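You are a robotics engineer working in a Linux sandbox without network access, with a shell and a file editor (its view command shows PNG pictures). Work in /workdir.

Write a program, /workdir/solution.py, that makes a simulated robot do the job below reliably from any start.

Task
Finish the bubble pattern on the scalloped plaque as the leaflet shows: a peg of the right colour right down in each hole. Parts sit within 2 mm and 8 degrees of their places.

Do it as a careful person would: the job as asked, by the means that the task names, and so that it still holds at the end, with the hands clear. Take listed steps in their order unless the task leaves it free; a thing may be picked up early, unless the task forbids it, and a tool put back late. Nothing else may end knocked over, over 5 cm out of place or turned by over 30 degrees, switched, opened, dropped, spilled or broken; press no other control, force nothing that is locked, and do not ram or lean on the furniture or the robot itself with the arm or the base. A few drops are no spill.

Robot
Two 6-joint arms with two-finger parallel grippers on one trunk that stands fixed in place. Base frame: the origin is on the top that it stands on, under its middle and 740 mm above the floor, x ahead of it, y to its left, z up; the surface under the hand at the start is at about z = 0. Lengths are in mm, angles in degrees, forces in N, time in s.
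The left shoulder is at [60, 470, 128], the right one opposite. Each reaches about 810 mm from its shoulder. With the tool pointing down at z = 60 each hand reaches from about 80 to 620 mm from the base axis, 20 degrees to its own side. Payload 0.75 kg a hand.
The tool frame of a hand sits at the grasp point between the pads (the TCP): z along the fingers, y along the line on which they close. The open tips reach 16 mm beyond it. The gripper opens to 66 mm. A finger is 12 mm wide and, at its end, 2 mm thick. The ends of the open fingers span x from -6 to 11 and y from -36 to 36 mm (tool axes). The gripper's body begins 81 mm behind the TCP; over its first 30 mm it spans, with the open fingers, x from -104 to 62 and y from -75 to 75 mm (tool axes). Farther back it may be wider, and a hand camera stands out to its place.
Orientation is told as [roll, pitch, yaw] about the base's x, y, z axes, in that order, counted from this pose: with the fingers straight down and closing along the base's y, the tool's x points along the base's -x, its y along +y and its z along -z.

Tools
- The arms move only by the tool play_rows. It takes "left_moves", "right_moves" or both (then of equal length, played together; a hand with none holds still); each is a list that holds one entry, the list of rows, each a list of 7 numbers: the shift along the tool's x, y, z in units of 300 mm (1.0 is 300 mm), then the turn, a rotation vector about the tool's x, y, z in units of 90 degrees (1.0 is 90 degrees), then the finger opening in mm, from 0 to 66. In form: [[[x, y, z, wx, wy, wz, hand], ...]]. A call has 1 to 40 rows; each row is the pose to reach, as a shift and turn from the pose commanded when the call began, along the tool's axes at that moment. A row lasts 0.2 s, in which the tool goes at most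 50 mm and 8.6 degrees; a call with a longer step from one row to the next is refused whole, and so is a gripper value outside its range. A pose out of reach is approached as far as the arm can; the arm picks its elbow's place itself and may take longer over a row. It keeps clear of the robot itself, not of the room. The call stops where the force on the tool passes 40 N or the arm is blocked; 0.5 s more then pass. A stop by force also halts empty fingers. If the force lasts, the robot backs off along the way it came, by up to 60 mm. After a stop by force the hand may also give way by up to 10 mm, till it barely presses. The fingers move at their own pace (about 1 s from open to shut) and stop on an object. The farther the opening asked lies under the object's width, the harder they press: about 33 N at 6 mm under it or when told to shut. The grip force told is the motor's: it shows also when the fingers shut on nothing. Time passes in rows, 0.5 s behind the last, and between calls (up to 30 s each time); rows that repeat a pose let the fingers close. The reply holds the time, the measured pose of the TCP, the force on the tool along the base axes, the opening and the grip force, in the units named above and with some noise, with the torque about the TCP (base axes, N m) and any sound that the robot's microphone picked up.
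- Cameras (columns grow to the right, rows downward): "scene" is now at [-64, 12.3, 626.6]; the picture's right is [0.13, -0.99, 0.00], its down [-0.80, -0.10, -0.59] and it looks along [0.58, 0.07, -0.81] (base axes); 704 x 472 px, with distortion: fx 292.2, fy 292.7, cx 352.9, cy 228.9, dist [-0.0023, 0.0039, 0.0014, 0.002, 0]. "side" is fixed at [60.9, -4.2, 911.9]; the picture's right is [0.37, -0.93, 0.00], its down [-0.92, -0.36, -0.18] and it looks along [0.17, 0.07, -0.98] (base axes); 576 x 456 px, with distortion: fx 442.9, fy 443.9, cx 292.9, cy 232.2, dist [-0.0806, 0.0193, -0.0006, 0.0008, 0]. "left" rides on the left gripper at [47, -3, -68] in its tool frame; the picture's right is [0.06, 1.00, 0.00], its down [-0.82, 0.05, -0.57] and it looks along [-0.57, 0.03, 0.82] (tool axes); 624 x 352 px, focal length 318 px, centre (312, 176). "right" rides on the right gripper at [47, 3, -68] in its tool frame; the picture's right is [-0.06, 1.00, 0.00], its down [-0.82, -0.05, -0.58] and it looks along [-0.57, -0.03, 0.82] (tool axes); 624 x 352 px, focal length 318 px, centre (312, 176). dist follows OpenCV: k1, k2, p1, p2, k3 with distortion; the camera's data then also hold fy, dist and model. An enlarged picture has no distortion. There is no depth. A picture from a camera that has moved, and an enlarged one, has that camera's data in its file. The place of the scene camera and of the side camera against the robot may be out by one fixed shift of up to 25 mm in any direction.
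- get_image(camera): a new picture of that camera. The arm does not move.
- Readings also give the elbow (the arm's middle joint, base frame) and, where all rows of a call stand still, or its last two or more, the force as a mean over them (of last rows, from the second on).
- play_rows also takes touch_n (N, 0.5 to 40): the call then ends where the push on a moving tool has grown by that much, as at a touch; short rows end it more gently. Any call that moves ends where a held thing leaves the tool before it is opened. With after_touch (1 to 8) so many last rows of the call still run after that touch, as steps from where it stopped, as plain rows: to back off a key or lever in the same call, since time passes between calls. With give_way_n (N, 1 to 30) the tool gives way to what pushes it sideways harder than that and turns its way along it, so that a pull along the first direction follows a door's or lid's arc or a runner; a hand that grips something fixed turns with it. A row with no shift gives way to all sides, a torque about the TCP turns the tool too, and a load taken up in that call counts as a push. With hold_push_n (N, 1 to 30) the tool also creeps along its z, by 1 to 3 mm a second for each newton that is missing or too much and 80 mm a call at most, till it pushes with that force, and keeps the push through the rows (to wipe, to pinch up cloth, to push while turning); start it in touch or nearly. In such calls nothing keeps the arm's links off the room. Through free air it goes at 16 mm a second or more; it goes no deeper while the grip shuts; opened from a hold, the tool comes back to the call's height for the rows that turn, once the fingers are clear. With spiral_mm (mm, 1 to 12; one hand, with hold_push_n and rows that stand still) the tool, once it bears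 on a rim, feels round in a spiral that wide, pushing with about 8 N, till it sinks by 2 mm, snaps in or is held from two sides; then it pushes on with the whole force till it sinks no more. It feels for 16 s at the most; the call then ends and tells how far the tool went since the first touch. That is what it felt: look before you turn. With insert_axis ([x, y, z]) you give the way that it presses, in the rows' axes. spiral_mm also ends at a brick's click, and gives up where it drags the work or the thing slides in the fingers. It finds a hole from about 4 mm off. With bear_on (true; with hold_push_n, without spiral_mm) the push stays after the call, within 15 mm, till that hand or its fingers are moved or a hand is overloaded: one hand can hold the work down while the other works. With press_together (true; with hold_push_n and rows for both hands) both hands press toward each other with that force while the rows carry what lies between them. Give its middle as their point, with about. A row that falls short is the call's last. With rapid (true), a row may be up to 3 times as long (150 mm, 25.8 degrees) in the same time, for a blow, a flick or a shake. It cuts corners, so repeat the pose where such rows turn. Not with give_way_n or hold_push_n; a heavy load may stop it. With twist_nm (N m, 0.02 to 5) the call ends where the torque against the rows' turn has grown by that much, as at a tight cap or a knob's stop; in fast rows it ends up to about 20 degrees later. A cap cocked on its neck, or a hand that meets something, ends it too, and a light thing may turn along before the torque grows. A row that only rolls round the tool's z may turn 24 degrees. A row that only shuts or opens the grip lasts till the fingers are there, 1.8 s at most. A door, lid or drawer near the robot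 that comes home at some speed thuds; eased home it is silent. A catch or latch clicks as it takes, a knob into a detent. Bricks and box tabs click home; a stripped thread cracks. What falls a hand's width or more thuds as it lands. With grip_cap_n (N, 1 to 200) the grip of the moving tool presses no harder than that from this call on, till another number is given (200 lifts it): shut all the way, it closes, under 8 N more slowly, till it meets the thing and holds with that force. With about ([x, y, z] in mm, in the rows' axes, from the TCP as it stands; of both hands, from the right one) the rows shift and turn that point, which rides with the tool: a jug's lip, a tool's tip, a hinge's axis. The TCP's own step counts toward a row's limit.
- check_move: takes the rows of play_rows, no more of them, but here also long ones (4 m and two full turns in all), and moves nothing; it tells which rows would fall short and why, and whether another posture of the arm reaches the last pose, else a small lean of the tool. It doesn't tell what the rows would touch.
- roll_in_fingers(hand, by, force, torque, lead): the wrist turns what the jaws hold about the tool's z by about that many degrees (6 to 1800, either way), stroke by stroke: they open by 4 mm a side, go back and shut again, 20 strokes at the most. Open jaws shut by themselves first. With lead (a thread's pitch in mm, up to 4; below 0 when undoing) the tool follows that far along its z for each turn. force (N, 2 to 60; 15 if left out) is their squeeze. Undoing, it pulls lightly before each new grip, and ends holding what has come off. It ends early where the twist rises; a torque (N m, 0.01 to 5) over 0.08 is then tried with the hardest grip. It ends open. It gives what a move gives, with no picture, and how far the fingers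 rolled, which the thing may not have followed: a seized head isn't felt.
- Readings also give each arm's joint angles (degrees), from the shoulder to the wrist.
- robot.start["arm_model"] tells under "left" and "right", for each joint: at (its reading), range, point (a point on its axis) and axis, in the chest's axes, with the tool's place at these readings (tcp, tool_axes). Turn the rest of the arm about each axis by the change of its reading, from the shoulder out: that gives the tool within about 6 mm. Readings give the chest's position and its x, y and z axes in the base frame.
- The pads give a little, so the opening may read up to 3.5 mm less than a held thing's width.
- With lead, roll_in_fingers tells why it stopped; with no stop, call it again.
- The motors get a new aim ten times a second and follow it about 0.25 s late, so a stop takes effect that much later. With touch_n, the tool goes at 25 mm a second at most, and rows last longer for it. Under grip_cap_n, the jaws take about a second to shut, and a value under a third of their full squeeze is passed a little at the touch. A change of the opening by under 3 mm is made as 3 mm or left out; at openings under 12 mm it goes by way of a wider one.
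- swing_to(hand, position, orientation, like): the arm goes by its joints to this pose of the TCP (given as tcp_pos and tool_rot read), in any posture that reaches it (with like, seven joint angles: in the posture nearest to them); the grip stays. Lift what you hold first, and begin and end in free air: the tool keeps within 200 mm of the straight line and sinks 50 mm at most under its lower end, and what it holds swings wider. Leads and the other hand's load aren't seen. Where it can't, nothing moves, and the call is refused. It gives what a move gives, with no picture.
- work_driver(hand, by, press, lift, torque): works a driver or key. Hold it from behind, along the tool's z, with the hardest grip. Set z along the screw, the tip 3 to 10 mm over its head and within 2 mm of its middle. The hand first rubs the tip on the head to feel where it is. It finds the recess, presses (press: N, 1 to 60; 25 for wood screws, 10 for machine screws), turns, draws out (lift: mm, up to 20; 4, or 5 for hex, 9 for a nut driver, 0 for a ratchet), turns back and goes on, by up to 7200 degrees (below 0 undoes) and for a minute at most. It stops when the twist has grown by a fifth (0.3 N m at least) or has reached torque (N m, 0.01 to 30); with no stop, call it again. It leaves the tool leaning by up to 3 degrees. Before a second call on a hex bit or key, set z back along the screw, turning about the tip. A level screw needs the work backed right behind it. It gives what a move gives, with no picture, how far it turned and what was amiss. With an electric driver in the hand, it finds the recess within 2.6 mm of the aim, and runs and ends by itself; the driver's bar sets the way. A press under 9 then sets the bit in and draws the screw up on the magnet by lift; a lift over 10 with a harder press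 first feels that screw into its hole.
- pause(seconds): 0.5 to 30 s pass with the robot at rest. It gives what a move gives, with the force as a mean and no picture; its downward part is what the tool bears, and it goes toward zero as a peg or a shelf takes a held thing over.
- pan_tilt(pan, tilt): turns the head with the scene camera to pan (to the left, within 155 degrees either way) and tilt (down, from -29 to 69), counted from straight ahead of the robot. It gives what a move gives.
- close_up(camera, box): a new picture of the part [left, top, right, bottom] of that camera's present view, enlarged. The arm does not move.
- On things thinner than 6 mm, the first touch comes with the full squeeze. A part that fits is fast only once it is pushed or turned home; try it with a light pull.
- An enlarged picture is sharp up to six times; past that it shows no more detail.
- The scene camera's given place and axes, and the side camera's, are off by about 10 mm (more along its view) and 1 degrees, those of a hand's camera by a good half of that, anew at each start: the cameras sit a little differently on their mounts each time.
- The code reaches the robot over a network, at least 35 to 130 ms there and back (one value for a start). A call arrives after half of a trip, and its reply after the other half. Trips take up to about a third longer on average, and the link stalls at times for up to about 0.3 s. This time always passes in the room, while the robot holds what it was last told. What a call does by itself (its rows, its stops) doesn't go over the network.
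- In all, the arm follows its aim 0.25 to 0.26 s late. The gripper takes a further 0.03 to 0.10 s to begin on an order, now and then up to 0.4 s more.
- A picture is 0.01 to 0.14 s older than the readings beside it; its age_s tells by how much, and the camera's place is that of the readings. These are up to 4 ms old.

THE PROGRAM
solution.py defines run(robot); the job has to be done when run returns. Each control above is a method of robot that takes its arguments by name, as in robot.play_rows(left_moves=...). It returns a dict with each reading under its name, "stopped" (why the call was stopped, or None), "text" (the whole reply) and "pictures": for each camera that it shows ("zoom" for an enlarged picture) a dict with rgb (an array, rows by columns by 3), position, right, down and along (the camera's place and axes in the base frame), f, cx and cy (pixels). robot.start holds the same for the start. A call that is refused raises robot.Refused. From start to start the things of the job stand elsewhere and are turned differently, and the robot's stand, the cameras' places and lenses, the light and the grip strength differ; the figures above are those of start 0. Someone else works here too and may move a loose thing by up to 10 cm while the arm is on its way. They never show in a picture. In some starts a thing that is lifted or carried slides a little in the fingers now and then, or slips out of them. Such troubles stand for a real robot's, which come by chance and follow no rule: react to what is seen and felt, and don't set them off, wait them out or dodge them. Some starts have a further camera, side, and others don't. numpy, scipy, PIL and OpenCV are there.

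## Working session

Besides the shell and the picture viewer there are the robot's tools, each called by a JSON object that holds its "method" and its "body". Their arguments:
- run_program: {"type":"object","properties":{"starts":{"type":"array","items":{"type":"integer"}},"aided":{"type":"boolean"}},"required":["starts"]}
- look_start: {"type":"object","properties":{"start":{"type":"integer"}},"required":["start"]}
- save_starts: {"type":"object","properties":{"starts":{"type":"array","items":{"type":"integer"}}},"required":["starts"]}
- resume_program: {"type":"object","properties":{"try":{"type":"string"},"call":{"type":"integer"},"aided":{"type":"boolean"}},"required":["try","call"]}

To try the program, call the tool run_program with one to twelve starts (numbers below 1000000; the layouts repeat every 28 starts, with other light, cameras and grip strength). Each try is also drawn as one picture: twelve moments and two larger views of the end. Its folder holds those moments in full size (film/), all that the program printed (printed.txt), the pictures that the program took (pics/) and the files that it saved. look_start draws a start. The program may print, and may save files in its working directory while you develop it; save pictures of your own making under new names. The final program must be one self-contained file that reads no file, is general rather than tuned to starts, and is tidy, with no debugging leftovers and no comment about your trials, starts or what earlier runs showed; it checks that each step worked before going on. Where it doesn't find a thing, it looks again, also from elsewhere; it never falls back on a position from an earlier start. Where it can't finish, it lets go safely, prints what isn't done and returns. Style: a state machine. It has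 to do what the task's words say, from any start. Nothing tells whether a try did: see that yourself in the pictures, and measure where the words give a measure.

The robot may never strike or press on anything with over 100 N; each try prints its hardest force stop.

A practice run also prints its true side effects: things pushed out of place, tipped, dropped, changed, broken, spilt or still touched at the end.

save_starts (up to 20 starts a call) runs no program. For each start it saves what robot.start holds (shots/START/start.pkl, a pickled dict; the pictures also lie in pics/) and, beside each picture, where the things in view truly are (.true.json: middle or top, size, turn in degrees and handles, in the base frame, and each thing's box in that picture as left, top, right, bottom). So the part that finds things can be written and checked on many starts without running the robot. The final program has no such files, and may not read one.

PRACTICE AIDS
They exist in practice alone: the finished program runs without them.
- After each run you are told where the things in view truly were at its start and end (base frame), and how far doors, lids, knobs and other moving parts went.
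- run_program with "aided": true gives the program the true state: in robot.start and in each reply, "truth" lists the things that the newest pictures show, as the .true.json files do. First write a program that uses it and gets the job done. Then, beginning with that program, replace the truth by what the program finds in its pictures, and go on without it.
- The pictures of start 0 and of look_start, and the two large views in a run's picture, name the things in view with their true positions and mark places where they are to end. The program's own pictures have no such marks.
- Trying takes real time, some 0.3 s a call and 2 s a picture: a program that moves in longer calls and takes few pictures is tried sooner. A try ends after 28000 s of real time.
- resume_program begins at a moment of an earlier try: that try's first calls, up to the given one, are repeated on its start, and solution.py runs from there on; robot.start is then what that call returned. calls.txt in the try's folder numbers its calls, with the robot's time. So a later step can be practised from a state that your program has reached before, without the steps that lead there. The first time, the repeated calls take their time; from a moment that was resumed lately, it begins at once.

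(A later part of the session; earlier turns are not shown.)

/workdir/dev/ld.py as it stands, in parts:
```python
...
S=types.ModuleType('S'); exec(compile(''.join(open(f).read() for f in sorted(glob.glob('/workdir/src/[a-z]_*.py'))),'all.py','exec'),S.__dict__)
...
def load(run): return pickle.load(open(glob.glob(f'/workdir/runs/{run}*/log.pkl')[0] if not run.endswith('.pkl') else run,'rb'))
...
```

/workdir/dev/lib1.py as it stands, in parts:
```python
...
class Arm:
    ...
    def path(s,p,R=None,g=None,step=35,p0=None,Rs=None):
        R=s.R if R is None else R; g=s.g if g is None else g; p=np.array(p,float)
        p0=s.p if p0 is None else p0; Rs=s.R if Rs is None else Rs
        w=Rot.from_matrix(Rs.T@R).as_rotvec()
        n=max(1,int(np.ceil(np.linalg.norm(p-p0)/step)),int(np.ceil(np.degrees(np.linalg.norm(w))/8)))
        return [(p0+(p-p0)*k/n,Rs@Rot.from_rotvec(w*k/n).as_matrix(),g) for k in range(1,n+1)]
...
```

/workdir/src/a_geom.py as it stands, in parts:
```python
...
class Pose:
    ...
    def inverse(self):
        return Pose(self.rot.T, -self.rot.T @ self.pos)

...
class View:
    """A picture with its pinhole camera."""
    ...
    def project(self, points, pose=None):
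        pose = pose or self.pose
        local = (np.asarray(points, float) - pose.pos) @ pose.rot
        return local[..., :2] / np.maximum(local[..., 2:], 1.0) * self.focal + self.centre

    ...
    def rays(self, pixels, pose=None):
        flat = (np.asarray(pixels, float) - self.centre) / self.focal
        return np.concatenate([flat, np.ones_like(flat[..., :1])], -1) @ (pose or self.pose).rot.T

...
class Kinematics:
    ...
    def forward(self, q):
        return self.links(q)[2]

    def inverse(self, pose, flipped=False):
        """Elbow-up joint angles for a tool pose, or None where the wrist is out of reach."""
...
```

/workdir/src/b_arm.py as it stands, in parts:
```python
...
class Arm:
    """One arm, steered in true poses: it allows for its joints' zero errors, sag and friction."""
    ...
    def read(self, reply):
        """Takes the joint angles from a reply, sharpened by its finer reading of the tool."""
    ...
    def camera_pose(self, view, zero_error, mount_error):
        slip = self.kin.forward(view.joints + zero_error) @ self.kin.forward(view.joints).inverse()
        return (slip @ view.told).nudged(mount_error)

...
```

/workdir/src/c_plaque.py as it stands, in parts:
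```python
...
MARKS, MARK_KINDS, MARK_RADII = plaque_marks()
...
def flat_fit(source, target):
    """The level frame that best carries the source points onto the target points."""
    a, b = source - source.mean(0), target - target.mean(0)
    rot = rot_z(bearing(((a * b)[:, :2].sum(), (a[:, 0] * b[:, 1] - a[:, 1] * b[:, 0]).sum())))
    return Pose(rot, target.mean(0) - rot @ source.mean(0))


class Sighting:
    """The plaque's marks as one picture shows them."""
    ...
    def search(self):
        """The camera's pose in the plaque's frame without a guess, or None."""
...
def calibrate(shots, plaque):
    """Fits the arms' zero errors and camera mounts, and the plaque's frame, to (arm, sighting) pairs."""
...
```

View /workdir/dev/m.png

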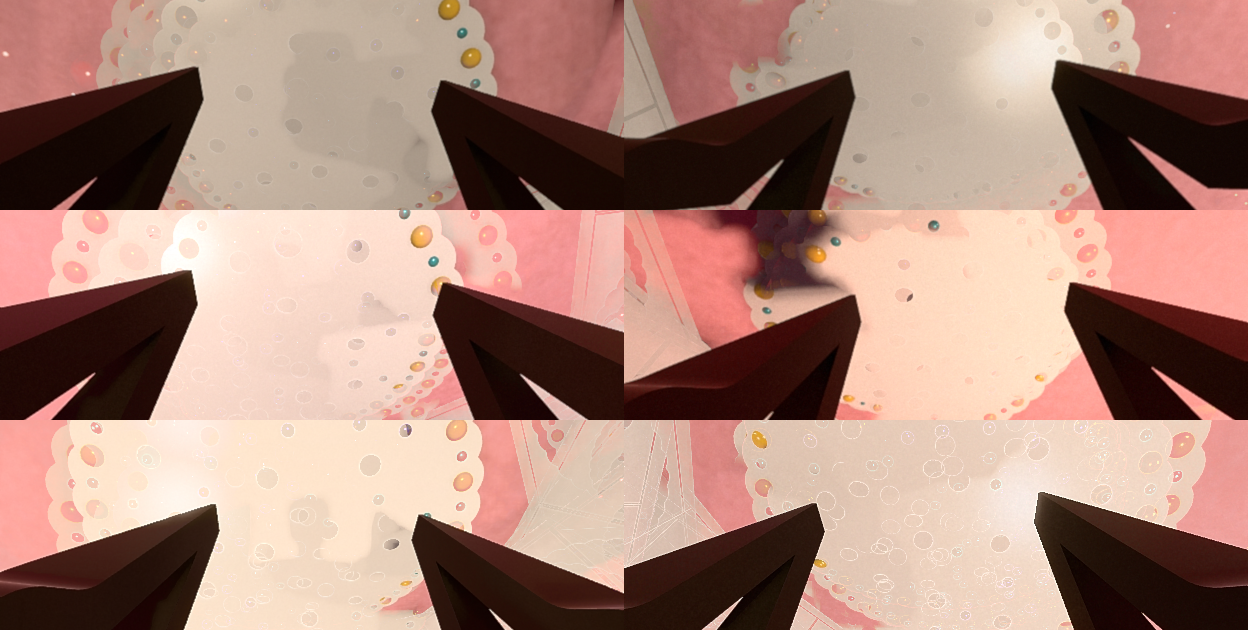

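```bash
cd /workdir; cat > dev/b9.py <<'EOF'
import sys,time; sys.path.insert(0,'/workdir/dev')
from ld import *
def corners(views,guess):
    g=np.max([v.rgb[...,1] for v in views],0).astype(np.float32); out=[]
    for (u,v),way in zip(guess,(1,-1)):
        big=cv2.resize(cv2.getRectSubPix(g,(81,81),(float(u),float(v))),None,fx=4,fy=4,interpolation=cv2.INTER_LINEAR)
        lo,hi=np.percentile(big,[5,70]); m=big<lo+0.4*(hi-lo)
        lab,n=S.ndimage.label(m); k=np.bincount(lab[m]).argmax(); r,c=np.nonzero(lab==k)
        i=np.argmax(way*c-r); out.append(np.array([u,v])+(np.array([c[i],r[i]])-161.5)/4)
    return np.array(out)
R=[]
for run in ['006_start4','006_start16','010_start20','011_start29','011_start31','011_start41','011_start49','011_start55','013_start5']:
    D=load(run)
    class Rb: start=D['start']
    arms={s:S.Arm(Rb,s) for s in('left','right')}; shots=[]; V={'left':[],'right':[]}
    end=[n for n in D.get('notes',[]) if n['tag']=='calib']; end=end[0]['at'] if end else 9999
    for d in D['log'][:end]:
        for h in arms:
            if 't' in d: arms[h].read(d)
            P=d.get('pics') or d.get('pictures') or {}
            if h in P:
                v=S.View(P[h]); v.joints=arms[h].joints; V[h].append(v)
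                if v.joints[2]<22: continue
                s=S.Sighting(v); c=s.search()
                if c is not None: shots.append((arms[h],s))
    pl=S.flat_fit(S.MARKS[shots[0][1].marks],shots[0][1].points[shots[0][1].spots]); p,r=S.calibrate(shots,pl)
    for h,a in arms.items():
        v=V[h][0]; cam=a.kin.forward(v.joints+a.zero_error).inverse()@a.camera_pose(v,a.zero_error,a.mount_error)
        guess=v.project(np.array([[8.3,-33,16],[8.3,33,16]]),cam); u=corners(V[h],guess); rays=v.rays(u,cam)
        # shift of camera that puts the corners at y=+-33, same x,z
        t=66/(rays[1,1]/rays[1,2]-rays[0,1]/rays[0,2]); X=cam.pos+rays/rays[:,2:]*t
        print(run,h,len(V[h]),round(r,2),'f',round(v.focal[0]),'mid',X.mean(0),'dx',(X[1]-X[0])[0].round(2),'cam',cam.pos-X.mean(0),'q6',a.zero_error[5].round(1)); R.append(X.mean(0))
print(np.mean(R,0),np.std(R,0),np.median(R,0))
EOF
python3 dev/b9.py
```

```text
006_start4 left 32 0.4 f 318 mid [ 9.2  -0.23 16.56] dx -0.81 cam [ 35.99  -3.68 -87.1 ] q6 0.1
006_start4 right 32 0.4 f 318 mid [ 7.24  0.7  16.46] dx -0.52 cam [ 34.62  -2.61 -83.45] q6 0.5
006_start16 left 32 0.39 f 318 mid [ 7.11  1.09 15.85] dx -0.13 cam [ 35.07   0.51 -83.14] q6 -0.7
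006_start16 right 32 0.39 f 318 mid [ 8.54 -0.73 16.23] dx -0.24 cam [ 39.32   2.98 -81.16] q6 -1.7
010_start20 left 7 0.19 f 318 mid [ 7.22 -1.43 15.27] dx -0.4 cam [ 38.8   -0.29 -72.23] q6 2.6
010_start20 right 8 0.19 f 318 mid [ 7.33  0.17 14.98] dx -0.64 cam [ 38.23   1.89 -76.34] q6 0.1
011_start29 left 6 0.22 f 318 mid [ 7.47 -0.89 16.05] dx 0.1 cam [ 35.7   -4.93 -79.69] q6 0.6
011_start29 right 8 0.22 f 318 mid [ 6.57 -0.37 15.92] dx -0.25 cam [ 40.11  -1.95 -94.64] q6 -1.5
011_start31 left 7 0.32 f 318 mid [ 8.59 -0.6  15.21] dx -0.53 cam [ 38.35  -4.69 -91.59] q6 1.5
011_start31 right 8 0.32 f 318 mid [ 8.35 -0.77 14.5 ] dx 0.5 cam [ 36.53  -4.53 -86.  ] q6 -1.4
011_start41 left 8 0.24 f 318 mid [ 8.08 -1.95 14.26] dx 0.38 cam [ 32.37  -4.71 -78.21] q6 0.3
011_start41 right 3 0.24 f 318 mid [ 7.75 -0.69 17.3 ] dx 0.14 cam [ 41.24  -4.56 -89.84] q6 0.5
011_start49 left 8 0.2 f 318 mid [ 6.83 -1.02 15.55] dx 0.24 cam [ 37.15  -6.8  -82.98] q6 -1.9
011_start49 right 6 0.2 f 318 mid [ 6.73  0.34 15.21] dx 0.45 cam [ 42.45   5.19 -78.71] q6 -0.3
011_start55 left 7 0.27 f 318 mid [ 7.89 -1.18 16.09] dx -0.16 cam [ 31.48  -0.05 -77.01] q6 -4.2
011_start55 right 8 0.27 f 318 mid [ 7.02 -1.37 16.38] dx 1.2 cam [ 39.62   6.75 -87.9 ] q6 -2.1
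013_start5 left 8 0.27 f 318 mid [ 8.66 -0.35 14.86] dx -0.23 cam [ 45.95  -5.21 -92.69] q6 -1.2
013_start5 right 7 0.27 f 318 mid [ 7.85  0.62 15.69] dx -0.55 cam [ 40.26   5.79 -86.3 ] q6 0.0
[ 7.69 -0.48 15.69] [0.73 0.79 0.76] [ 7.61 -0.64 15.77]
```

```bash
cd /workdir; ls; ls src dev runs | head -100; wc -l src/*.py dev/*.py
```

```text
dev
pics
runs
shots
solution.py
src
start0
dev:
M0.npy
a.png
a1.py
a10.py
a2.py
a3.py
a4.py
a5.py
a6.py
a7.py
a8.py
a9.py
b1.py
b2.py
b3.py
b4.py
b5.py
b6.py
b7.py
b8.py
b9.py
e1.py
e2.py
e3.py
e4.py
e5.py
exp_common.py
hook.py
kin.py
ld.py
lib0.py
lib1.py
m.png
m.py
mk.sh
mont.py
mont0.png
mont1.png
mont2.png
mont3.png
mont4.png
t.py
t1.py
views.pkl
views2.pkl
vis0.py

runs:
002_start1
004_start0
005_start0
006_start0
006_start16
006_start4
007_start0
008_start0
009_start0
010_start20
011_start28
011_start29
011_start31
011_start41
011_start49
011_start55
012_start49
013_start5
014_start5
015_start19

src:
a_geom.py
b_arm.py
c_plaque.py
d_pegs.py
  170 src/a_geom.py
  166 src/b_arm.py
  164 src/c_plaque.py
  225 src/d_pegs.py
   13 dev/a1.py
   30 dev/a10.py
   12 dev/a2.py
   15 dev/a3.py
   47 dev/a4.py
   38 dev/a5.py
   30 dev/a6.py
    9 dev/a7.py
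   13 dev/a8.py
   19 dev/a9.py
   19 dev/b1.py
   31 dev/b2.py
   12 dev/b3.py
   22 dev/b4.py
   25 dev/b5.py
   24 dev/b6.py
   17 dev/b7.py
   17 dev/b8.py
   33 dev/b9.py
   30 dev/e1.py
   40 dev/e2.py
    4 dev/e3.py
   53 dev/e4.py
   23 dev/e5.py
   88 dev/exp_common.py
   40 dev/hook.py
   35 dev/kin.py
   38 dev/ld.py
   38 dev/lib0.py
   87 dev/lib1.py
   13 dev/m.py
   15 dev/mont.py
   18 dev/t.py
   13 dev/t1.py
   31 dev/vis0.py
 1717 total
```

```bash
cd /workdir; cat src/a_geom.py src/b_arm.py
```

```text
import itertools

import cv2
import numpy as np
from scipy import ndimage
from scipy.optimize import least_squares
from scipy.spatial.transform import Rotation

# ---------------------------------------------------------------- geometry

UP = np.array([0.0, 0.0, 1.0])
TOOL_DOWN = np.diag([-1.0, 1.0, -1.0])
TIPS = np.array([0.0, 0.0, 16.0])


def unit(v):
    return np.asarray(v, float) / max(np.linalg.norm(v), 1e-9)


def rot_y(deg):
    c, s = np.cos(np.radians(deg)), np.sin(np.radians(deg))
    return np.array([[c, 0, s], [0, 1, 0], [-s, 0, c]])


def rot_z(deg):
    c, s = np.cos(np.radians(deg)), np.sin(np.radians(deg))
    return np.array([[c, -s, 0], [s, c, 0], [0, 0, 1]])


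def rot_vec(deg):
    """Rotation matrix of a rotation vector given in degrees."""
    return cv2.Rodrigues(np.radians(np.asarray(deg, float)))[0]


def vec_of(rot):
    """Rotation vector, in degrees, of a rotation matrix."""
    return Rotation.from_matrix(rot).as_rotvec(degrees=True)


def wrap(deg):
    return (deg + 180.0) % 360.0 - 180.0


def bearing(v):
    return float(np.degrees(np.arctan2(v[1], v[0])))


def angle_between(a, b):
    return float(np.degrees(np.arccos(np.clip(unit(a) @ unit(b), -1, 1))))


def tool_axes(heading, lean=0.0):
    """Tool pointing down with its camera looking along `heading`; `lean` swings the tips that way."""
    return rot_z(heading) @ rot_y(-lean) @ TOOL_DOWN


class Pose:
    """A rigid frame: `rot` holds its axes as columns and `pos` is its origin."""

    def __init__(self, rot, pos):
        self.rot, self.pos = np.asarray(rot, float), np.asarray(pos, float)

    def __matmul__(self, other):
        if isinstance(other, Pose):
            return Pose(self.rot @ other.rot, self.rot @ other.pos + self.pos)
        return np.asarray(other, float) @ self.rot.T + self.pos

    def inverse(self):
        return Pose(self.rot.T, -self.rot.T @ self.pos)

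    def shifted(self, by):
        return Pose(self.rot, self.pos + by)

    def nudged(self, step):
        """The frame turned by step[:3] (degrees) and shifted by step[3:], both in its own axes."""
        return self @ Pose(rot_vec(step[:3]), step[3:])

    def towards(self, other, part):
        turn = vec_of(self.rot.T @ other.rot)
        return Pose(self.rot @ rot_vec(turn * part), self.pos + (other.pos - self.pos) * part)


class View:
    """A picture with its pinhole camera."""

    def __init__(self, picture):
        self.rgb = picture["rgb"]
        self.focal = np.array([picture["f"], picture.get("fy", picture["f"])], float)
        self.centre = np.array([picture["cx"], picture["cy"]], float) - 0.5
        axes = np.array([picture["right"], picture["down"], picture["along"]], float).T
        self.told = Pose(Rotation.from_matrix(axes).as_matrix(), picture["position"])
        self.pose = self.told

    def project(self, points, pose=None):
        pose = pose or self.pose
        local = (np.asarray(points, float) - pose.pos) @ pose.rot
        return local[..., :2] / np.maximum(local[..., 2:], 1.0) * self.focal + self.centre

    def depth(self, points, pose=None):
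        pose = pose or self.pose
        return (np.asarray(points, float) - pose.pos) @ pose.rot[:, 2]

    def rays(self, pixels, pose=None):
        flat = (np.asarray(pixels, float) - self.centre) / self.focal
        return np.concatenate([flat, np.ones_like(flat[..., :1])], -1) @ (pose or self.pose).rot.T

    def on_level(self, pixels, z, pose=None):
        pose = pose or self.pose
        rays = self.rays(pixels, pose)
        return pose.pos + rays * ((z - pose.pos[2]) / np.minimum(rays[..., 2:], -1e-3))

    def shows(self, pixels, margin=0):
        height, width = self.rgb.shape[:2]
        u, v = pixels[..., 0], pixels[..., 1]
        return (u >= margin) & (u <= width - 1 - margin) & (v >= margin) & (v <= height - 1 - margin)


class Kinematics:
    """Closed-form model of one arm, sized from the robot's own description of it."""

    def __init__(self, start, side):
        model = start["arm_model"][side]
        used = [0, 1, 3, 4, 5, 6]
        points, at = np.array(model["point"])[used], np.array(model["at"])[used]
        mirror = float(np.sign(model["axis"][0][2]))
        self.signs = np.array([mirror, 1, 1, mirror, 1, mirror])
        self.limits = np.array(model["range"], float)[used]
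        self.shoulder = points[1] + UP * start["chest position"][2]
        upper = rot_z(-mirror * at[0]) @ (points[2] - points[1])
        self.upper = np.linalg.norm(upper)
        self.crank = np.degrees(np.arctan2(upper[0], upper[2])) - at[1]
        self.fore = np.linalg.norm(points[4] - points[2])
        self.hand = np.linalg.norm(np.array(model["tcp"]) - points[4])

    def links(self, q):
        """Elbow, wrist and tool pose at the joint angles q."""
        a = q * self.signs
        waist = rot_z(a[0])
        elbow = self.shoulder + waist @ rot_y(a[1] + self.crank)[:, 2] * self.upper
        fore = waist @ rot_y(a[1] + a[2])
        wrist = elbow + fore[:, 2] * self.fore
        tool = fore @ rot_z(a[3]) @ rot_y(a[4]) @ rot_z(a[5])
        return elbow, wrist, Pose(tool, wrist + tool[:, 2] * self.hand)

    def forward(self, q):
        return self.links(q)[2]

    def inverse(self, pose, flipped=False):
        """Elbow-up joint angles for a tool pose, or None where the wrist is out of reach."""
        reach = pose.pos - pose.rot[:, 2] * self.hand - self.shoulder
        span = np.linalg.norm(reach)
        bend = (span ** 2 - self.upper ** 2 - self.fore ** 2) / (2 * self.upper * self.fore)
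        if abs(bend) > 1:
            return None
        bend = np.arccos(bend)
        rise = np.arctan2(np.hypot(*reach[:2]), reach[2])
        rise -= np.arctan2(self.fore * np.sin(bend), self.upper + self.fore * np.cos(bend))
        waist, rise, bend = bearing(reach), np.degrees(rise), np.degrees(bend)
        rest = (rot_z(waist) @ rot_y(rise + bend)).T @ pose.rot
        way = -1.0 if flipped else 1.0
        pitch = way * np.degrees(np.arccos(np.clip(rest[2, 2], -1, 1)))
        roll = bearing(way * rest[:2, 2])
        spin = bearing((-way * rest[2, 0], way * rest[2, 1]))
        return np.array([waist, rise - self.crank, bend + self.crank, roll, pitch, spin]) * self.signs

    def jacobian(self, q):
        """Shift (mm) and turn (degrees) of the tool for one degree at each joint."""
        here = self.forward(q)
        moved = [self.forward(q + step * 0.01) for step in np.eye(6)]
        return np.array([np.r_[m.pos - here.pos, vec_of(m.rot @ here.rot.T)] for m in moved]).T / 0.01


# ---------------------------------------------------------------- arms

class Trouble(Exception):
    """A step did not go as planned."""


class Arm:
    """One arm, steered in true poses: it allows for its joints' zero errors, sag and friction."""

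    FRICTION = np.array([0.30, 0.77, 0.43, 0.08, 0.10, 0.28])
    GAIN = np.array([0.5, 0.5, 0.4, 0.3, 0.3, 0.3])
    STILL = np.array([0.03, 0.03, 0.04, 0.10, 0.10, 0.30])
    LOW = np.array([-175.0, -95.0, 18.0, -170.0, -100.0, -170.0])
    HIGH = np.array([175.0, 95.0, 155.0, 170.0, 123.0, 170.0])

    def __init__(self, robot, side):
        self.robot, self.side = robot, side
        self.kin = Kinematics(robot.start, side)
        self.zero_error, self.mount_error = np.zeros(6), np.zeros(6)
        self.bias, self.friction, self.heading = np.zeros(6), self.FRICTION.copy(), np.zeros(6)
        self.opening = 66.0
        self.read(robot.start)
        self.aim, self.aim_known = self.kin.forward(self.joints), False

    def read(self, reply):
        """Takes the joint angles from a reply, sharpened by its finer reading of the tool."""
        q = np.delete(np.array(reply[self.side + "_joint angles"], float), 2)
        rot = Rotation.from_euler("xyz", reply[self.side + "_tool_rot"], degrees=True).as_matrix() @ TOOL_DOWN
        model = self.kin.forward(q)
        gap = np.r_[reply[self.side + "_tcp_pos"] - model.pos, vec_of(rot @ model.rot.T)]
        weight = np.repeat([10.0, 16.0], 3)
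        system = np.vstack([self.kin.jacobian(q) * weight[:, None], np.eye(6) * 25.0])
        self.joints = q + np.linalg.lstsq(system, np.r_[gap * weight, np.zeros(6)], rcond=None)[0]
        self.width = reply[self.side + "_gripper_width"]

    @property
    def tool(self):
        return self.kin.forward(self.joints + self.zero_error)

    def solve(self, pose):
        """Joint readings at which the tool truly has this pose, or None."""
        q = self.kin.inverse(pose)
        if q is None:
            return None
        q = q - self.zero_error
        inside = (q > np.maximum(self.LOW, self.kin.limits[:, 0] + 3)) & (q < np.minimum(self.HIGH, self.kin.limits[:, 1] - 3))
        return q if inside.all() else None

    def sag(self, q):
        elbow, wrist, tool = self.kin.links(q)
        middles = np.array([self.kin.shoulder + elbow, elbow + wrist, wrist + tool.pos]) / 2
        lever = np.linalg.norm((middles - self.kin.shoulder)[:, :2], axis=1).sum()
        return self.bias + np.array([0, 0.00213 * lever - 0.78, 0.45, 0, 0, 0])

    def lead(self, q, heading):
        """The command that brings the joints to rest at q when they arrive going the given ways."""
        return self.kin.forward(q - self.sag(q) + self.friction * heading)

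    def learn(self, heading, moved):
        """Refines sag and friction from where the joints that moved have come to rest."""
        commanded = self.kin.inverse(self.aim)
        if commanded is None or not self.aim_known:
            return
        miss = (self.joints - commanded - self.sag(self.joints) + self.friction * heading) * moved
        self.bias = np.clip(self.bias + miss * self.GAIN, -3, 3)

    def play(self, commands, **options):
        """Sends commanded poses as rows; tells whether all of them were carried out."""
        for first in range(0, len(commands), 40):
            part = commands[first:first + 40]
            steps = [self.aim.inverse() @ pose for pose in part]
            rows = [[*(step.pos / 300), *(vec_of(step.rot) / 90), self.opening] for step in steps]
            reply = self.robot.play_rows(**{self.side + "_moves": [np.array(rows, float).tolist()]}, **options)
            self.read(reply)
            self.aim = part[-1]
            if reply["stopped"] or "out of reach" in reply["text"]:
                self.aim, self.aim_known = self.lead(self.joints, 0), False
                return False
        return True

    def follow(self, goals, pace=30.0, free=True):
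        """Moves along straight lines through the goals, `pace` mm to a row, and eases into the last."""
        commands, heading, last = [self.aim], self.heading.copy(), self.joints
        for pose in waypoints([self.tool, *goals], pace):
            q = self.solve(pose)
            if q is None:
                raise Trouble(f"the {self.side} arm cannot reach {pose.pos.round()}")
            going = np.abs(q - last) > self.STILL
            heading, last = np.where(going, np.sign(q - last), heading), np.where(going, q, last)
            commands += in_rows(commands[-1], self.lead(last, heading))
        before = self.joints
        if not self.play(commands[1:]):
            raise Trouble(f"the {self.side} arm was stopped on its way")
        if free:
            self.learn(heading, np.abs(self.joints - before) > self.STILL)
        self.heading = heading

    def settle(self, goal, tolerance=0.5, tries=5):
        """Corrects until the fingertips are at the goal; returns the distance that is left."""
        for attempt in range(tries + 1):
            gap = np.linalg.norm(goal @ TIPS - self.tool @ TIPS)
            if gap < tolerance or attempt == tries:
                return gap
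            self.follow([goal])

    def swing(self, goal):
        """Goes to a pose in free air by the joints, which also makes the commanded pose known."""
        q = self.solve(goal)
        if q is None:
            raise Trouble(f"the {self.side} arm cannot reach {goal.pos.round()}")
        heading = np.sign(q - self.joints)
        aim = self.lead(q, heading)
        angles = Rotation.from_matrix(aim.rot @ TOOL_DOWN).as_euler("xyz", degrees=True)
        reply = self.robot.swing_to(hand=self.side, position=aim.pos.tolist(), orientation=angles.tolist(),
                                    like=np.insert(q, 2, 0.0).tolist())
        self.read(reply)
        self.aim, self.aim_known, self.heading = aim, not reply["stopped"], heading
        if reply["stopped"]:
            self.aim = self.lead(self.joints, 0)
            raise Trouble(f"the {self.side} arm was stopped on its way")

    def grip(self, opening, rows=2, **options):
        self.opening = float(opening)
        self.play([self.aim] * rows, **options)

    def camera_pose(self, view, zero_error, mount_error):
        slip = self.kin.forward(view.joints + zero_error) @ self.kin.forward(view.joints).inverse()
        return (slip @ view.told).nudged(mount_error)

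    def look(self, box=None):
        if box is None:
            view = View(self.robot.get_image(camera=self.side)["pictures"][self.side])
        else:
            view = View(self.robot.close_up(camera=self.side, box=box)["pictures"]["zoom"])
        view.joints = self.joints
        view.pose = self.camera_pose(view, self.zero_error, self.mount_error)
        return view


def in_rows(start, end):
    """Poses from start to end in steps that one row may take."""
    turn = np.linalg.norm(vec_of(start.rot.T @ end.rot))
    count = int(max(np.linalg.norm(end.pos - start.pos) / 48.0, turn / 8.4)) + 1
    return [start.towards(end, index / count) for index in range(1, count + 1)]


def stride(start, end):
    """Length of a move in mm, counting 5 mm for each degree of turn."""
    return max(np.linalg.norm(end.pos - start.pos), 5 * np.linalg.norm(vec_of(start.rot.T @ end.rot)))


def waypoints(corners, pace):
    """Poses along the lines between the corners, at most `pace` apart and ever closer toward the end."""
    lengths = [stride(a, b) for a, b in zip(corners, corners[1:])]
    poses = []
    for index, (start, end, length) in enumerate(zip(corners, corners[1:], lengths)):
        done, beyond = 0.0, sum(lengths[index + 1:])
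        while True:
            done += min(pace, 0.45 * (length - done + beyond) + 0.8)
            if done >= length:
                break
            poses.append(start.towards(end, done / length))
        poses.append(end)
    return poses
```

```bash
cd /workdir; cat src/c_plaque.py src/d_pegs.py
```

```text
# ---------------------------------------------------------------- the plaque

BOARD = 15.0
PLAQUE_RADIUS = 107.0
PATTERN = {
    "blue": [(62.06, -41.66), (47.45, -5.96), (68.88, 26.04)],
    "red": [(26.15, -55.62), (11.87, -19.77), (16.74, 18.45), (39.58, 49.54)],
    "green": [(-17.79, -49.15), (-23.98, 3.23), (-5.69, 52.71)],
    "pink": [(-59.35, -42.06), (-62.0, 5.09), (-49.97, 50.74)],
}
HOLES = [(colour, np.array([x, y, 0.0])) for colour, places in PATTERN.items() for x, y in places]
HOLE, TEAL, PURPLE, YELLOW = range(4)


def plaque_marks():
    """Holes, printed dots and rim beads in the plaque's own frame: places, kinds and radii."""
    rim = np.arange(22) * 360 / 22
    groups = [
        (HOLE, 5.1, [place[:2] for _, place in HOLES]),
        (TEAL, 2.6, [(-6.52, -25.49), (9.82, -65.49), (35.63, 70.21), (13.36, 49.99), (-3.67, 17.6)]),
        (PURPLE, 2.9, [(-43.57, -17.52), (-31.19, -66.38), (-13.21, 74.34), (-26.35, 55.43), (-39.41, 23.56)]),
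        (YELLOW, 5.2, [97 * rot_z(angle + 9.4)[:2, 0] for angle in rim]),
        (TEAL, 2.6, [97 * rot_z(angle + 17.58)[:2, 0] for angle in rim]),
    ]
    table = np.array([(x, y, 0.0, kind, radius) for kind, radius, places in groups for x, y in places])
    return table[:, :3], table[:, 3].astype(int), table[:, 4]


MARKS, MARK_KINDS, MARK_RADII = plaque_marks()
INNER = np.linalg.norm(MARKS, axis=1) < 90


def find_spots(view, size):
    """Round spots on a light ground, narrower than `size` pixels: centres, kinds and long radii."""
    smooth = cv2.GaussianBlur(view.rgb.astype(np.float32), (0, 0), 0.7) + 4
    ground = cv2.morphologyEx(cv2.GaussianBlur(smooth, (0, 0), 1.2), cv2.MORPH_CLOSE, np.ones((size, size), np.uint8))
    ratio = smooth / ground
    mask = ndimage.binary_fill_holes(ratio.min(2) < 0.64).astype(np.uint8)
    count, labels, boxes, centres = cv2.connectedComponentsWithStats(mask, connectivity=4)
    spots = []
    for index in range(1, count):
        x, y, width, height, area = boxes[index]
        corners = np.array([[x, y], [x + width - 1, y + height - 1]])
        if area < 10 or max(width, height) > 1.2 * size or not view.shows(corners, 2).all():
            continue
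        rows, columns = np.nonzero(labels[y:y + height, x:x + width] == index)
        short, long = 2 * np.sqrt(np.linalg.eigvalsh(np.cov(columns, rows) + np.eye(2) / 12))
        if area < 0.96 * np.pi * short * long or long > 3 * short:
            continue
        red, green, blue = tint = np.median(ratio[y + rows, x + columns], 0)
        if tint.max() < 0.45 and np.ptp(tint) < 0.17:
            kind = HOLE
        elif red > 0.6 and blue < 0.6 * red and green > 0.5 * red:
            kind = YELLOW
        elif red < 0.7 * green:
            kind = TEAL
        elif green < 0.8 * blue:
            kind = PURPLE
        else:
            continue
        spots.append((*centres[index], kind, long))
    spots = np.array(spots).reshape(-1, 4)
    return spots[:, :2], spots[:, 2].astype(int), spots[:, 3]


def flat_fit(source, target):
    """The level frame that best carries the source points onto the target points."""
    a, b = source - source.mean(0), target - target.mean(0)
    rot = rot_z(bearing(((a * b)[:, :2].sum(), (a[:, 0] * b[:, 1] - a[:, 1] * b[:, 0]).sum())))
    return Pose(rot, target.mean(0) - rot @ source.mean(0))


class Sighting:
    """The plaque's marks as one picture shows them."""

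    def __init__(self, view, size=61):
        self.view = view
        pixels, kinds, radii = find_spots(view, size)
        points = view.on_level(pixels, BOARD)
        radii = radii * view.depth(points) / view.focal[0]
        expected = np.where((kinds == HOLE) | (kinds == YELLOW), 5.1, 2.8)
        sized = (radii > 0.6 * expected) & (radii < 1.6 * expected)
        self.pixels, self.kinds, self.points = pixels[sized], kinds[sized], points[sized]
        self.spots = self.marks = np.zeros(0, int)

    def pair(self, points, within):
        """Pairs the spots, given in the plaque's frame, with marks of their kind."""
        gaps = np.linalg.norm(points[:, None, :2] - MARKS[:, :2], axis=2) + 1e3 * (self.kinds[:, None] != MARK_KINDS)
        self.spots = np.nonzero(gaps.min(1) < within)[0]
        self.marks = gaps.argmin(1)[self.spots]
        return len(self.spots)

    def refine(self, plaque, steps=(4.0, 2.5, 1.5)):
        """The plaque's frame near a guess, if the camera's pose is right; None where too few marks agree."""
        for within in steps:
            if self.pair(plaque.inverse() @ self.points, within) < 5:
                return None
            plaque = flat_fit(MARKS[self.marks], self.points[self.spots])
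        return plaque

    def guesses(self):
        """Frames of the plaque that put two inner marks on two spots, the best supported first."""
        inner, found = np.nonzero(INNER)[0], []
        spans = MARKS[inner, None] - MARKS[inner]
        usable = np.nonzero(self.kinds != YELLOW)[0]
        usable = usable[np.argsort((self.kinds[usable] == TEAL), kind="stable")][:14]
        for a, b in itertools.combinations(usable, 2):
            length = np.linalg.norm(self.points[a] - self.points[b])
            fits = np.abs(np.linalg.norm(spans, axis=2) - length) < 1.5 + 0.06 * length
            fits &= (MARK_KINDS[inner, None] == self.kinds[a]) & (MARK_KINDS[inner] == self.kinds[b])
            for i, j in np.argwhere(fits) if length > 30 else []:
                plaque = flat_fit(MARKS[inner[[i, j]]], self.points[[a, b]])
                found.append((self.pair(plaque.inverse() @ self.points, 5.0) + INNER[self.marks].sum(), plaque))
        return [plaque for _, plaque in sorted(found, key=lambda item: -item[0])[:6]]

    def resect(self, plaque):
        """The camera's pose in the plaque's frame, by the marks alone; None where too few agree."""
        camera = plaque.inverse() @ self.view.pose
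        for within in (6.0, 5.0, 3.0, 1.5, 1.0):
            if self.pair(self.view.on_level(self.pixels, 0.0, camera), within) < 7:
                return None
            marks, pixels = MARKS[self.marks], self.pixels[self.spots]
            fit = least_squares(lambda step: np.r_[(self.view.project(marks, camera.nudged(step)) - pixels).ravel(), step / 50],
                                np.zeros(6), loss="soft_l1")
            camera = camera.nudged(fit.x)
        return camera

    def search(self):
        """The camera's pose in the plaque's frame without a guess, or None."""
        best, most = None, 0
        for plaque in self.guesses():
            camera = self.resect(plaque)
            if camera is not None and INNER[self.marks].sum() >= 5 and len(self.marks) > most:
                best, most = camera, len(self.marks)
                if INNER[self.marks].sum() >= 12:
                    break
        if most < 12:
            return None
        self.pair(self.view.on_level(self.pixels, 0.0, best), 1.0)
        return best


def calibrate(shots, plaque):
    """Fits the arms' zero errors and camera mounts, and the plaque's frame, to (arm, sighting) pairs."""
    arms = list(dict.fromkeys(arm for arm, _ in shots))
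    spread = np.tile([1.0, 0.5, 0.5, 3.5, 1.2, 1.2, 0.4, 0.4, 0.4, 4.0, 4.0, 4.0], len(arms))

    def frame(x):
        return plaque.nudged([0, 0, x[0], x[1], x[2], 0])

    def misses(x):
        errors, out = dict(zip(arms, x[3:].reshape(-1, 2, 6))), [x[3:] / spread]
        for arm, seen in shots:
            pixels = seen.view.project(frame(x) @ MARKS[seen.marks], arm.camera_pose(seen.view, *errors[arm]))
            out.append((pixels - seen.pixels[seen.spots]).ravel() * 3 / np.sqrt(len(seen.marks)))
        return np.concatenate(out)

    fit = least_squares(misses, np.zeros(3 + len(spread)))
    fit = least_squares(misses, fit.x, loss="soft_l1", f_scale=1.5)
    for arm, errors in zip(arms, fit.x[3:].reshape(-1, 2, 6)):
        arm.zero_error, arm.mount_error = errors
    return frame(fit.x), float(np.sqrt(np.mean(fit.fun[len(spread):] ** 2)))


# ---------------------------------------------------------------- pegs

STEM_LENGTH, STEM_RADIUS = 10.0, 2.75
HEADS = {"blue": (10.5, 6.0, 8.9), "red": (7.9, 5.8, 7.6), "green": (9.5, 5.9, 8.5), "pink": (11.9, 6.1, 9.7),
         "yellow": (9.5, 5.9, 8.5)}
MIDDLE = 5.0
CIRCLE = np.array([rot_z(angle)[:, 0] for angle in range(0, 360, 10)])


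def frame_along(axis):
    """Some rotation whose z is the given direction."""
    side = unit(np.cross(axis, np.eye(3)[np.argmin(np.abs(axis))]))
    return np.column_stack([side, np.cross(axis, side), axis])


class Peg:
    """A peg: the frame's origin is the middle of its head, and its z runs from the stem to the dome."""

    def __init__(self, colour, pose):
        self.colour, self.pose = colour, pose
        self.radius, self.collar, self.dome = HEADS[colour]

    @classmethod
    def at(cls, colour, middle, axis=UP):
        return cls(colour, Pose(frame_along(unit(axis)), middle))

    @property
    def middle(self):
        return self.pose.pos

    @property
    def axis(self):
        return self.pose.rot[:, 2]

    def point(self, height):
        """The point of the axis that lies this far above the underside of the head."""
        return self.middle + self.axis * (height - MIDDLE)

    def solids(self):
        """Points on the head and points on the stem."""
        arc = np.radians(np.arange(0, 90, 11))
        rings = np.array([(STEM_RADIUS, -STEM_LENGTH), (STEM_RADIUS, 0.0), (self.radius, 0.0),
                          *zip(self.radius * np.cos(arc), self.collar + self.dome * np.sin(arc))])
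        points = self.pose @ (rings[:, None, :1] * CIRCLE + (rings[:, None, 1:] - MIDDLE) * UP)
        return points[2:].reshape(-1, 3), points[:2].reshape(-1, 3)


class Outline:
    """The outline of a peg in a picture: two convex polygons, for the head and the stem."""

    def __init__(self, peg, view):
        self.parts = []
        for solid in peg.solids():
            pixels = view.project(solid)
            corners = pixels[cv2.convexHull(pixels.astype(np.float32), returnPoints=False)[:, 0]]
            edges = np.roll(corners, -1, 0) - corners
            lengths = np.linalg.norm(edges, axis=1) + 1e-9
            self.parts.append((corners, edges, lengths, edges[:, ::-1] * [1, -1] / lengths[:, None]))

    def distances(self, pixels):
        """Signed distance of each pixel from each of the two polygons."""
        return np.array([(pixels @ normals.T - (corners * normals).sum(1)).max(1) for corners, _, _, normals in self.parts])

    def samples(self, spacing):
        """Evenly spaced points of the outline, their outward normals, and which of them are on the stem."""
        found = []
        for index, (corners, edges, lengths, normals) in enumerate(self.parts):
            ends = np.cumsum(lengths)
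            way = np.arange(spacing / 2, ends[-1], spacing)
            edge = np.searchsorted(ends, way)
            points = corners[edge] + edges[edge] * (1 - (ends[edge] - way) / lengths[edge])[:, None]
            outer = self.distances(points)[1 - index] > 0.3 * spacing
            found.append((points[outer], normals[edge][outer], np.full(outer.sum(), index == 1)))
        return tuple(np.concatenate(column) for column in zip(*found))


def colour_slopes(rgb, blur):
    """Gradients of brightness and of two tints, all on a log scale, along the columns and the rows."""
    logs = np.log(cv2.GaussianBlur(rgb.astype(np.float32), (0, 0), blur) + 10)
    mixed = logs @ np.array([[0.33, 0.33, 0.33], [0.7, -0.7, 0.0], [0.4, 0.4, -0.8]], np.float32).T
    return [cv2.Sobel(mixed, cv2.CV_32F, *order, ksize=3) / 8 for order in ((1, 0), (0, 1))]


def edge_field(slopes, noise):
    """Direction of the edge at each pixel as a doubled angle, of length 1 for a clear edge."""
    across, down = slopes
    xx, yy, xy = (across ** 2).sum(2), (down ** 2).sum(2), (across * down).sum(2)
    return np.dstack([xx - yy, 2 * xy]) / (xx + yy + noise ** 2)[..., None]


def pick(image, pixels):
    """Values of an image at an array of pixel places."""
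    flat = pixels.reshape(-1, 2).astype(np.float32)
    padded = np.resize(flat, (len(flat) // 1024 + 1, 1024, 2))
    values = cv2.remap(image, padded, None, cv2.INTER_LINEAR, borderMode=cv2.BORDER_REPLICATE)
    return values.reshape(-1, image.shape[2])[:len(flat)].reshape(*pixels.shape[:-1], -1)


def edge_support(field, pixels, normals):
    """How well the edges at these pixels run across these normals, from -1 to 1."""
    doubled = np.stack([normals[..., 0] ** 2 - normals[..., 1] ** 2, 2 * normals[..., 0] * normals[..., 1]], -1)
    return (pick(field, pixels) * doubled).sum(-1)


class Patch(View):
    """A small part of a picture, redrawn at a fixed scale as if the camera looked straight at it."""

    SCALE, HALF = 6.0, 168

    def __init__(self, view, target):
        sight = np.asarray(target, float) - view.pose.pos
        right = unit(np.cross(view.pose.rot[:, 1], sight))
        self.pose = Pose(np.column_stack([right, np.cross(unit(sight), right), unit(sight)]), view.pose.pos)
        self.focal, self.centre = np.full(2, self.SCALE * np.linalg.norm(sight)), np.full(2, float(self.HALF))
        grid = np.dstack(np.meshgrid(*[np.arange(2 * self.HALF)] * 2))
        source = view.project(view.pose.pos + 100 * self.rays(grid))
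        self.rgb = pick(view.rgb.astype(np.float32), source)
        self.slopes = colour_slopes(self.rgb, max(1.1, 0.6 * self.focal[0] / view.focal[0]))
        for slope in self.slopes:
            slope[~view.shows(source, 2)] = 0
        self.field = edge_field(self.slopes, 0.012)

    def edges_near(self, peg, reach):
        """For points along the peg's outline: the edge within `reach` mm, and how clear it is (0 to 1)."""
        points, normals, _ = Outline(peg, self).samples(self.SCALE)
        steps = np.arange(-reach * self.SCALE, reach * self.SCALE + 0.1, 0.5)
        probes = points[:, None] + normals[:, None] * steps[:, None]
        across, down = (pick(slope, probes) for slope in self.slopes)
        nx, ny = normals[:, None, :1], normals[:, None, 1:]
        strength = np.linalg.norm(across * nx + down * ny, axis=2) - np.linalg.norm(down * nx - across * ny, axis=2)
        peaks = np.zeros_like(strength, bool)
        peaks[:, 1:-1] = (strength[:, 1:-1] >= strength[:, :-2]) & (strength[:, 1:-1] > strength[:, 2:])
        clear = np.maximum(strength, 0) * peaks
        clear = clear / (clear + 0.02)
        best = np.argmax(clear * np.exp(-(steps / steps[-1]) ** 2), axis=1)
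        rows = np.arange(len(points))
        return probes[rows, best], clear[rows, best]


def fit_peg(peg, patches, spread, reaches=(2.5, 1.5, 0.8)):
    """Draws the peg's outline onto the edges; `spread` is the doubt in its tilt (degrees) and in x, y, z (mm)."""
    start, step = peg, np.zeros(5)
    spread = np.array([spread[0], *spread], float)

    def moved(x):
        x = x * np.minimum(spread, 1.0)
        return Peg(start.colour, Pose(start.pose.rot @ rot_vec([x[0], x[1], 0]), start.middle + x[2:]))

    for reach in reaches:
        edges = [patch.edges_near(moved(step), reach) for patch in patches]

        def misses(x):
            trial = moved(x)
            gaps = [Outline(trial, patch).distances(points).min(0) * clear / (0.2 * reach * Patch.SCALE)
                    for patch, (points, clear) in zip(patches, edges)]
            return np.concatenate([*gaps, 2 * x / np.maximum(spread, 1.0)])

        for _ in range(3):
            here = misses(step)
            slope = np.array([misses(step + 0.05 * nudge) - here for nudge in np.eye(5)]).T / 0.05
            weight = 1 / np.sqrt(1 + here ** 2)
            weight[-5:] = 1
            step = step - np.linalg.lstsq(slope * weight[:, None], here * weight, rcond=None)[0]
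    return moved(step)


def agreement(peg, patch):
    """For points along the peg's outline: how clearly the picture has an edge right there (0 to 1)."""
    points, clear = patch.edges_near(peg, 1.0)
    return clear * np.exp(-(Outline(peg, patch).distances(points).min(0) / (0.5 * Patch.SCALE)) ** 2)


def has_tint(rgb, colour):
    """Whether pixel values may be those of a peg of this colour, in light or in shadow."""
    red, green, blue = np.moveaxis(np.log(np.asarray(rgb, float) + 10), -1, 0)
    warm, cool = red - green, blue - green
    return {"blue": (cool > 0.5) & (cool > warm + 0.15),
            "green": (warm < -0.2) & (cool < 0.2),
            "yellow": (cool < -0.8) & (warm < 0.75),
            "red": (warm > 1.0) & (cool < 0.4 * (warm - 1.0)),
            "pink": (warm > 0.3) & (warm < 1.9) & (cool > -0.3) & (cool < 0.7 * warm)}[colour]


def level_grid(low, high, z, step=1.5):
    xs, ys = np.arange(low[0], high[0], step), np.arange(low[1], high[1], step)
    return np.stack(np.broadcast_arrays(xs[:, None], ys, float(z)), -1).reshape(-1, 3)


def find_heads(view, colours, places, least=0.42):
    """Round heads of the given colours among the places, as (score, colour, place), the clearest first."""
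    places = places[view.shows(view.project(places), 6) & (view.depth(places) > 40)]
    if not len(places):
        return []
    scale = view.focal[0] / np.median(view.depth(places))
    field = edge_field(colour_slopes(view.rgb, max(1.0, 0.55 * scale)), 0.04 / scale)
    smooth = cv2.GaussianBlur(view.rgb.astype(np.float32), (0, 0), 0.8 * scale)
    sight = places - view.pose.pos
    first = np.cross(view.pose.rot[:, 1], sight)
    spokes = np.stack([first, np.cross(sight, first)], 1)
    spokes /= np.linalg.norm(spokes, axis=2, keepdims=True)
    centres = view.project(places)
    spokes = view.project(places[:, None] + spokes) - centres[:, None]
    inner = pick(smooth, centres[:, None] + 4.0 * CIRCLE[::6, :2] @ spokes)
    found = []
    for colour in colours:
        tinted = np.nonzero(has_tint(inner, colour).sum(1) >= 4)[0]
        if not len(tinted):
            continue
        rim = CIRCLE[::2, :2] @ spokes[tinted]
        normals = rim / np.linalg.norm(rim, axis=2, keepdims=True)
        scores = np.max([edge_support(field, centres[tinted, None] + rim * HEADS[colour][0] * size, normals).mean(1)
                         for size in (0.92, 1.04)], axis=0)
        found += [(score, colour, place) for score, place in zip(scores[scores > least], places[tinted][scores > least])]
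    return apart(found)


def apart(heads):
    """The clearest of the heads that are not on top of a clearer one."""
    kept = []
    for head in sorted(heads, key=lambda item: -item[0]):
        if all(np.linalg.norm(head[2] - other[2]) > 13 for other in kept):
            kept.append(head)
    return kept
```

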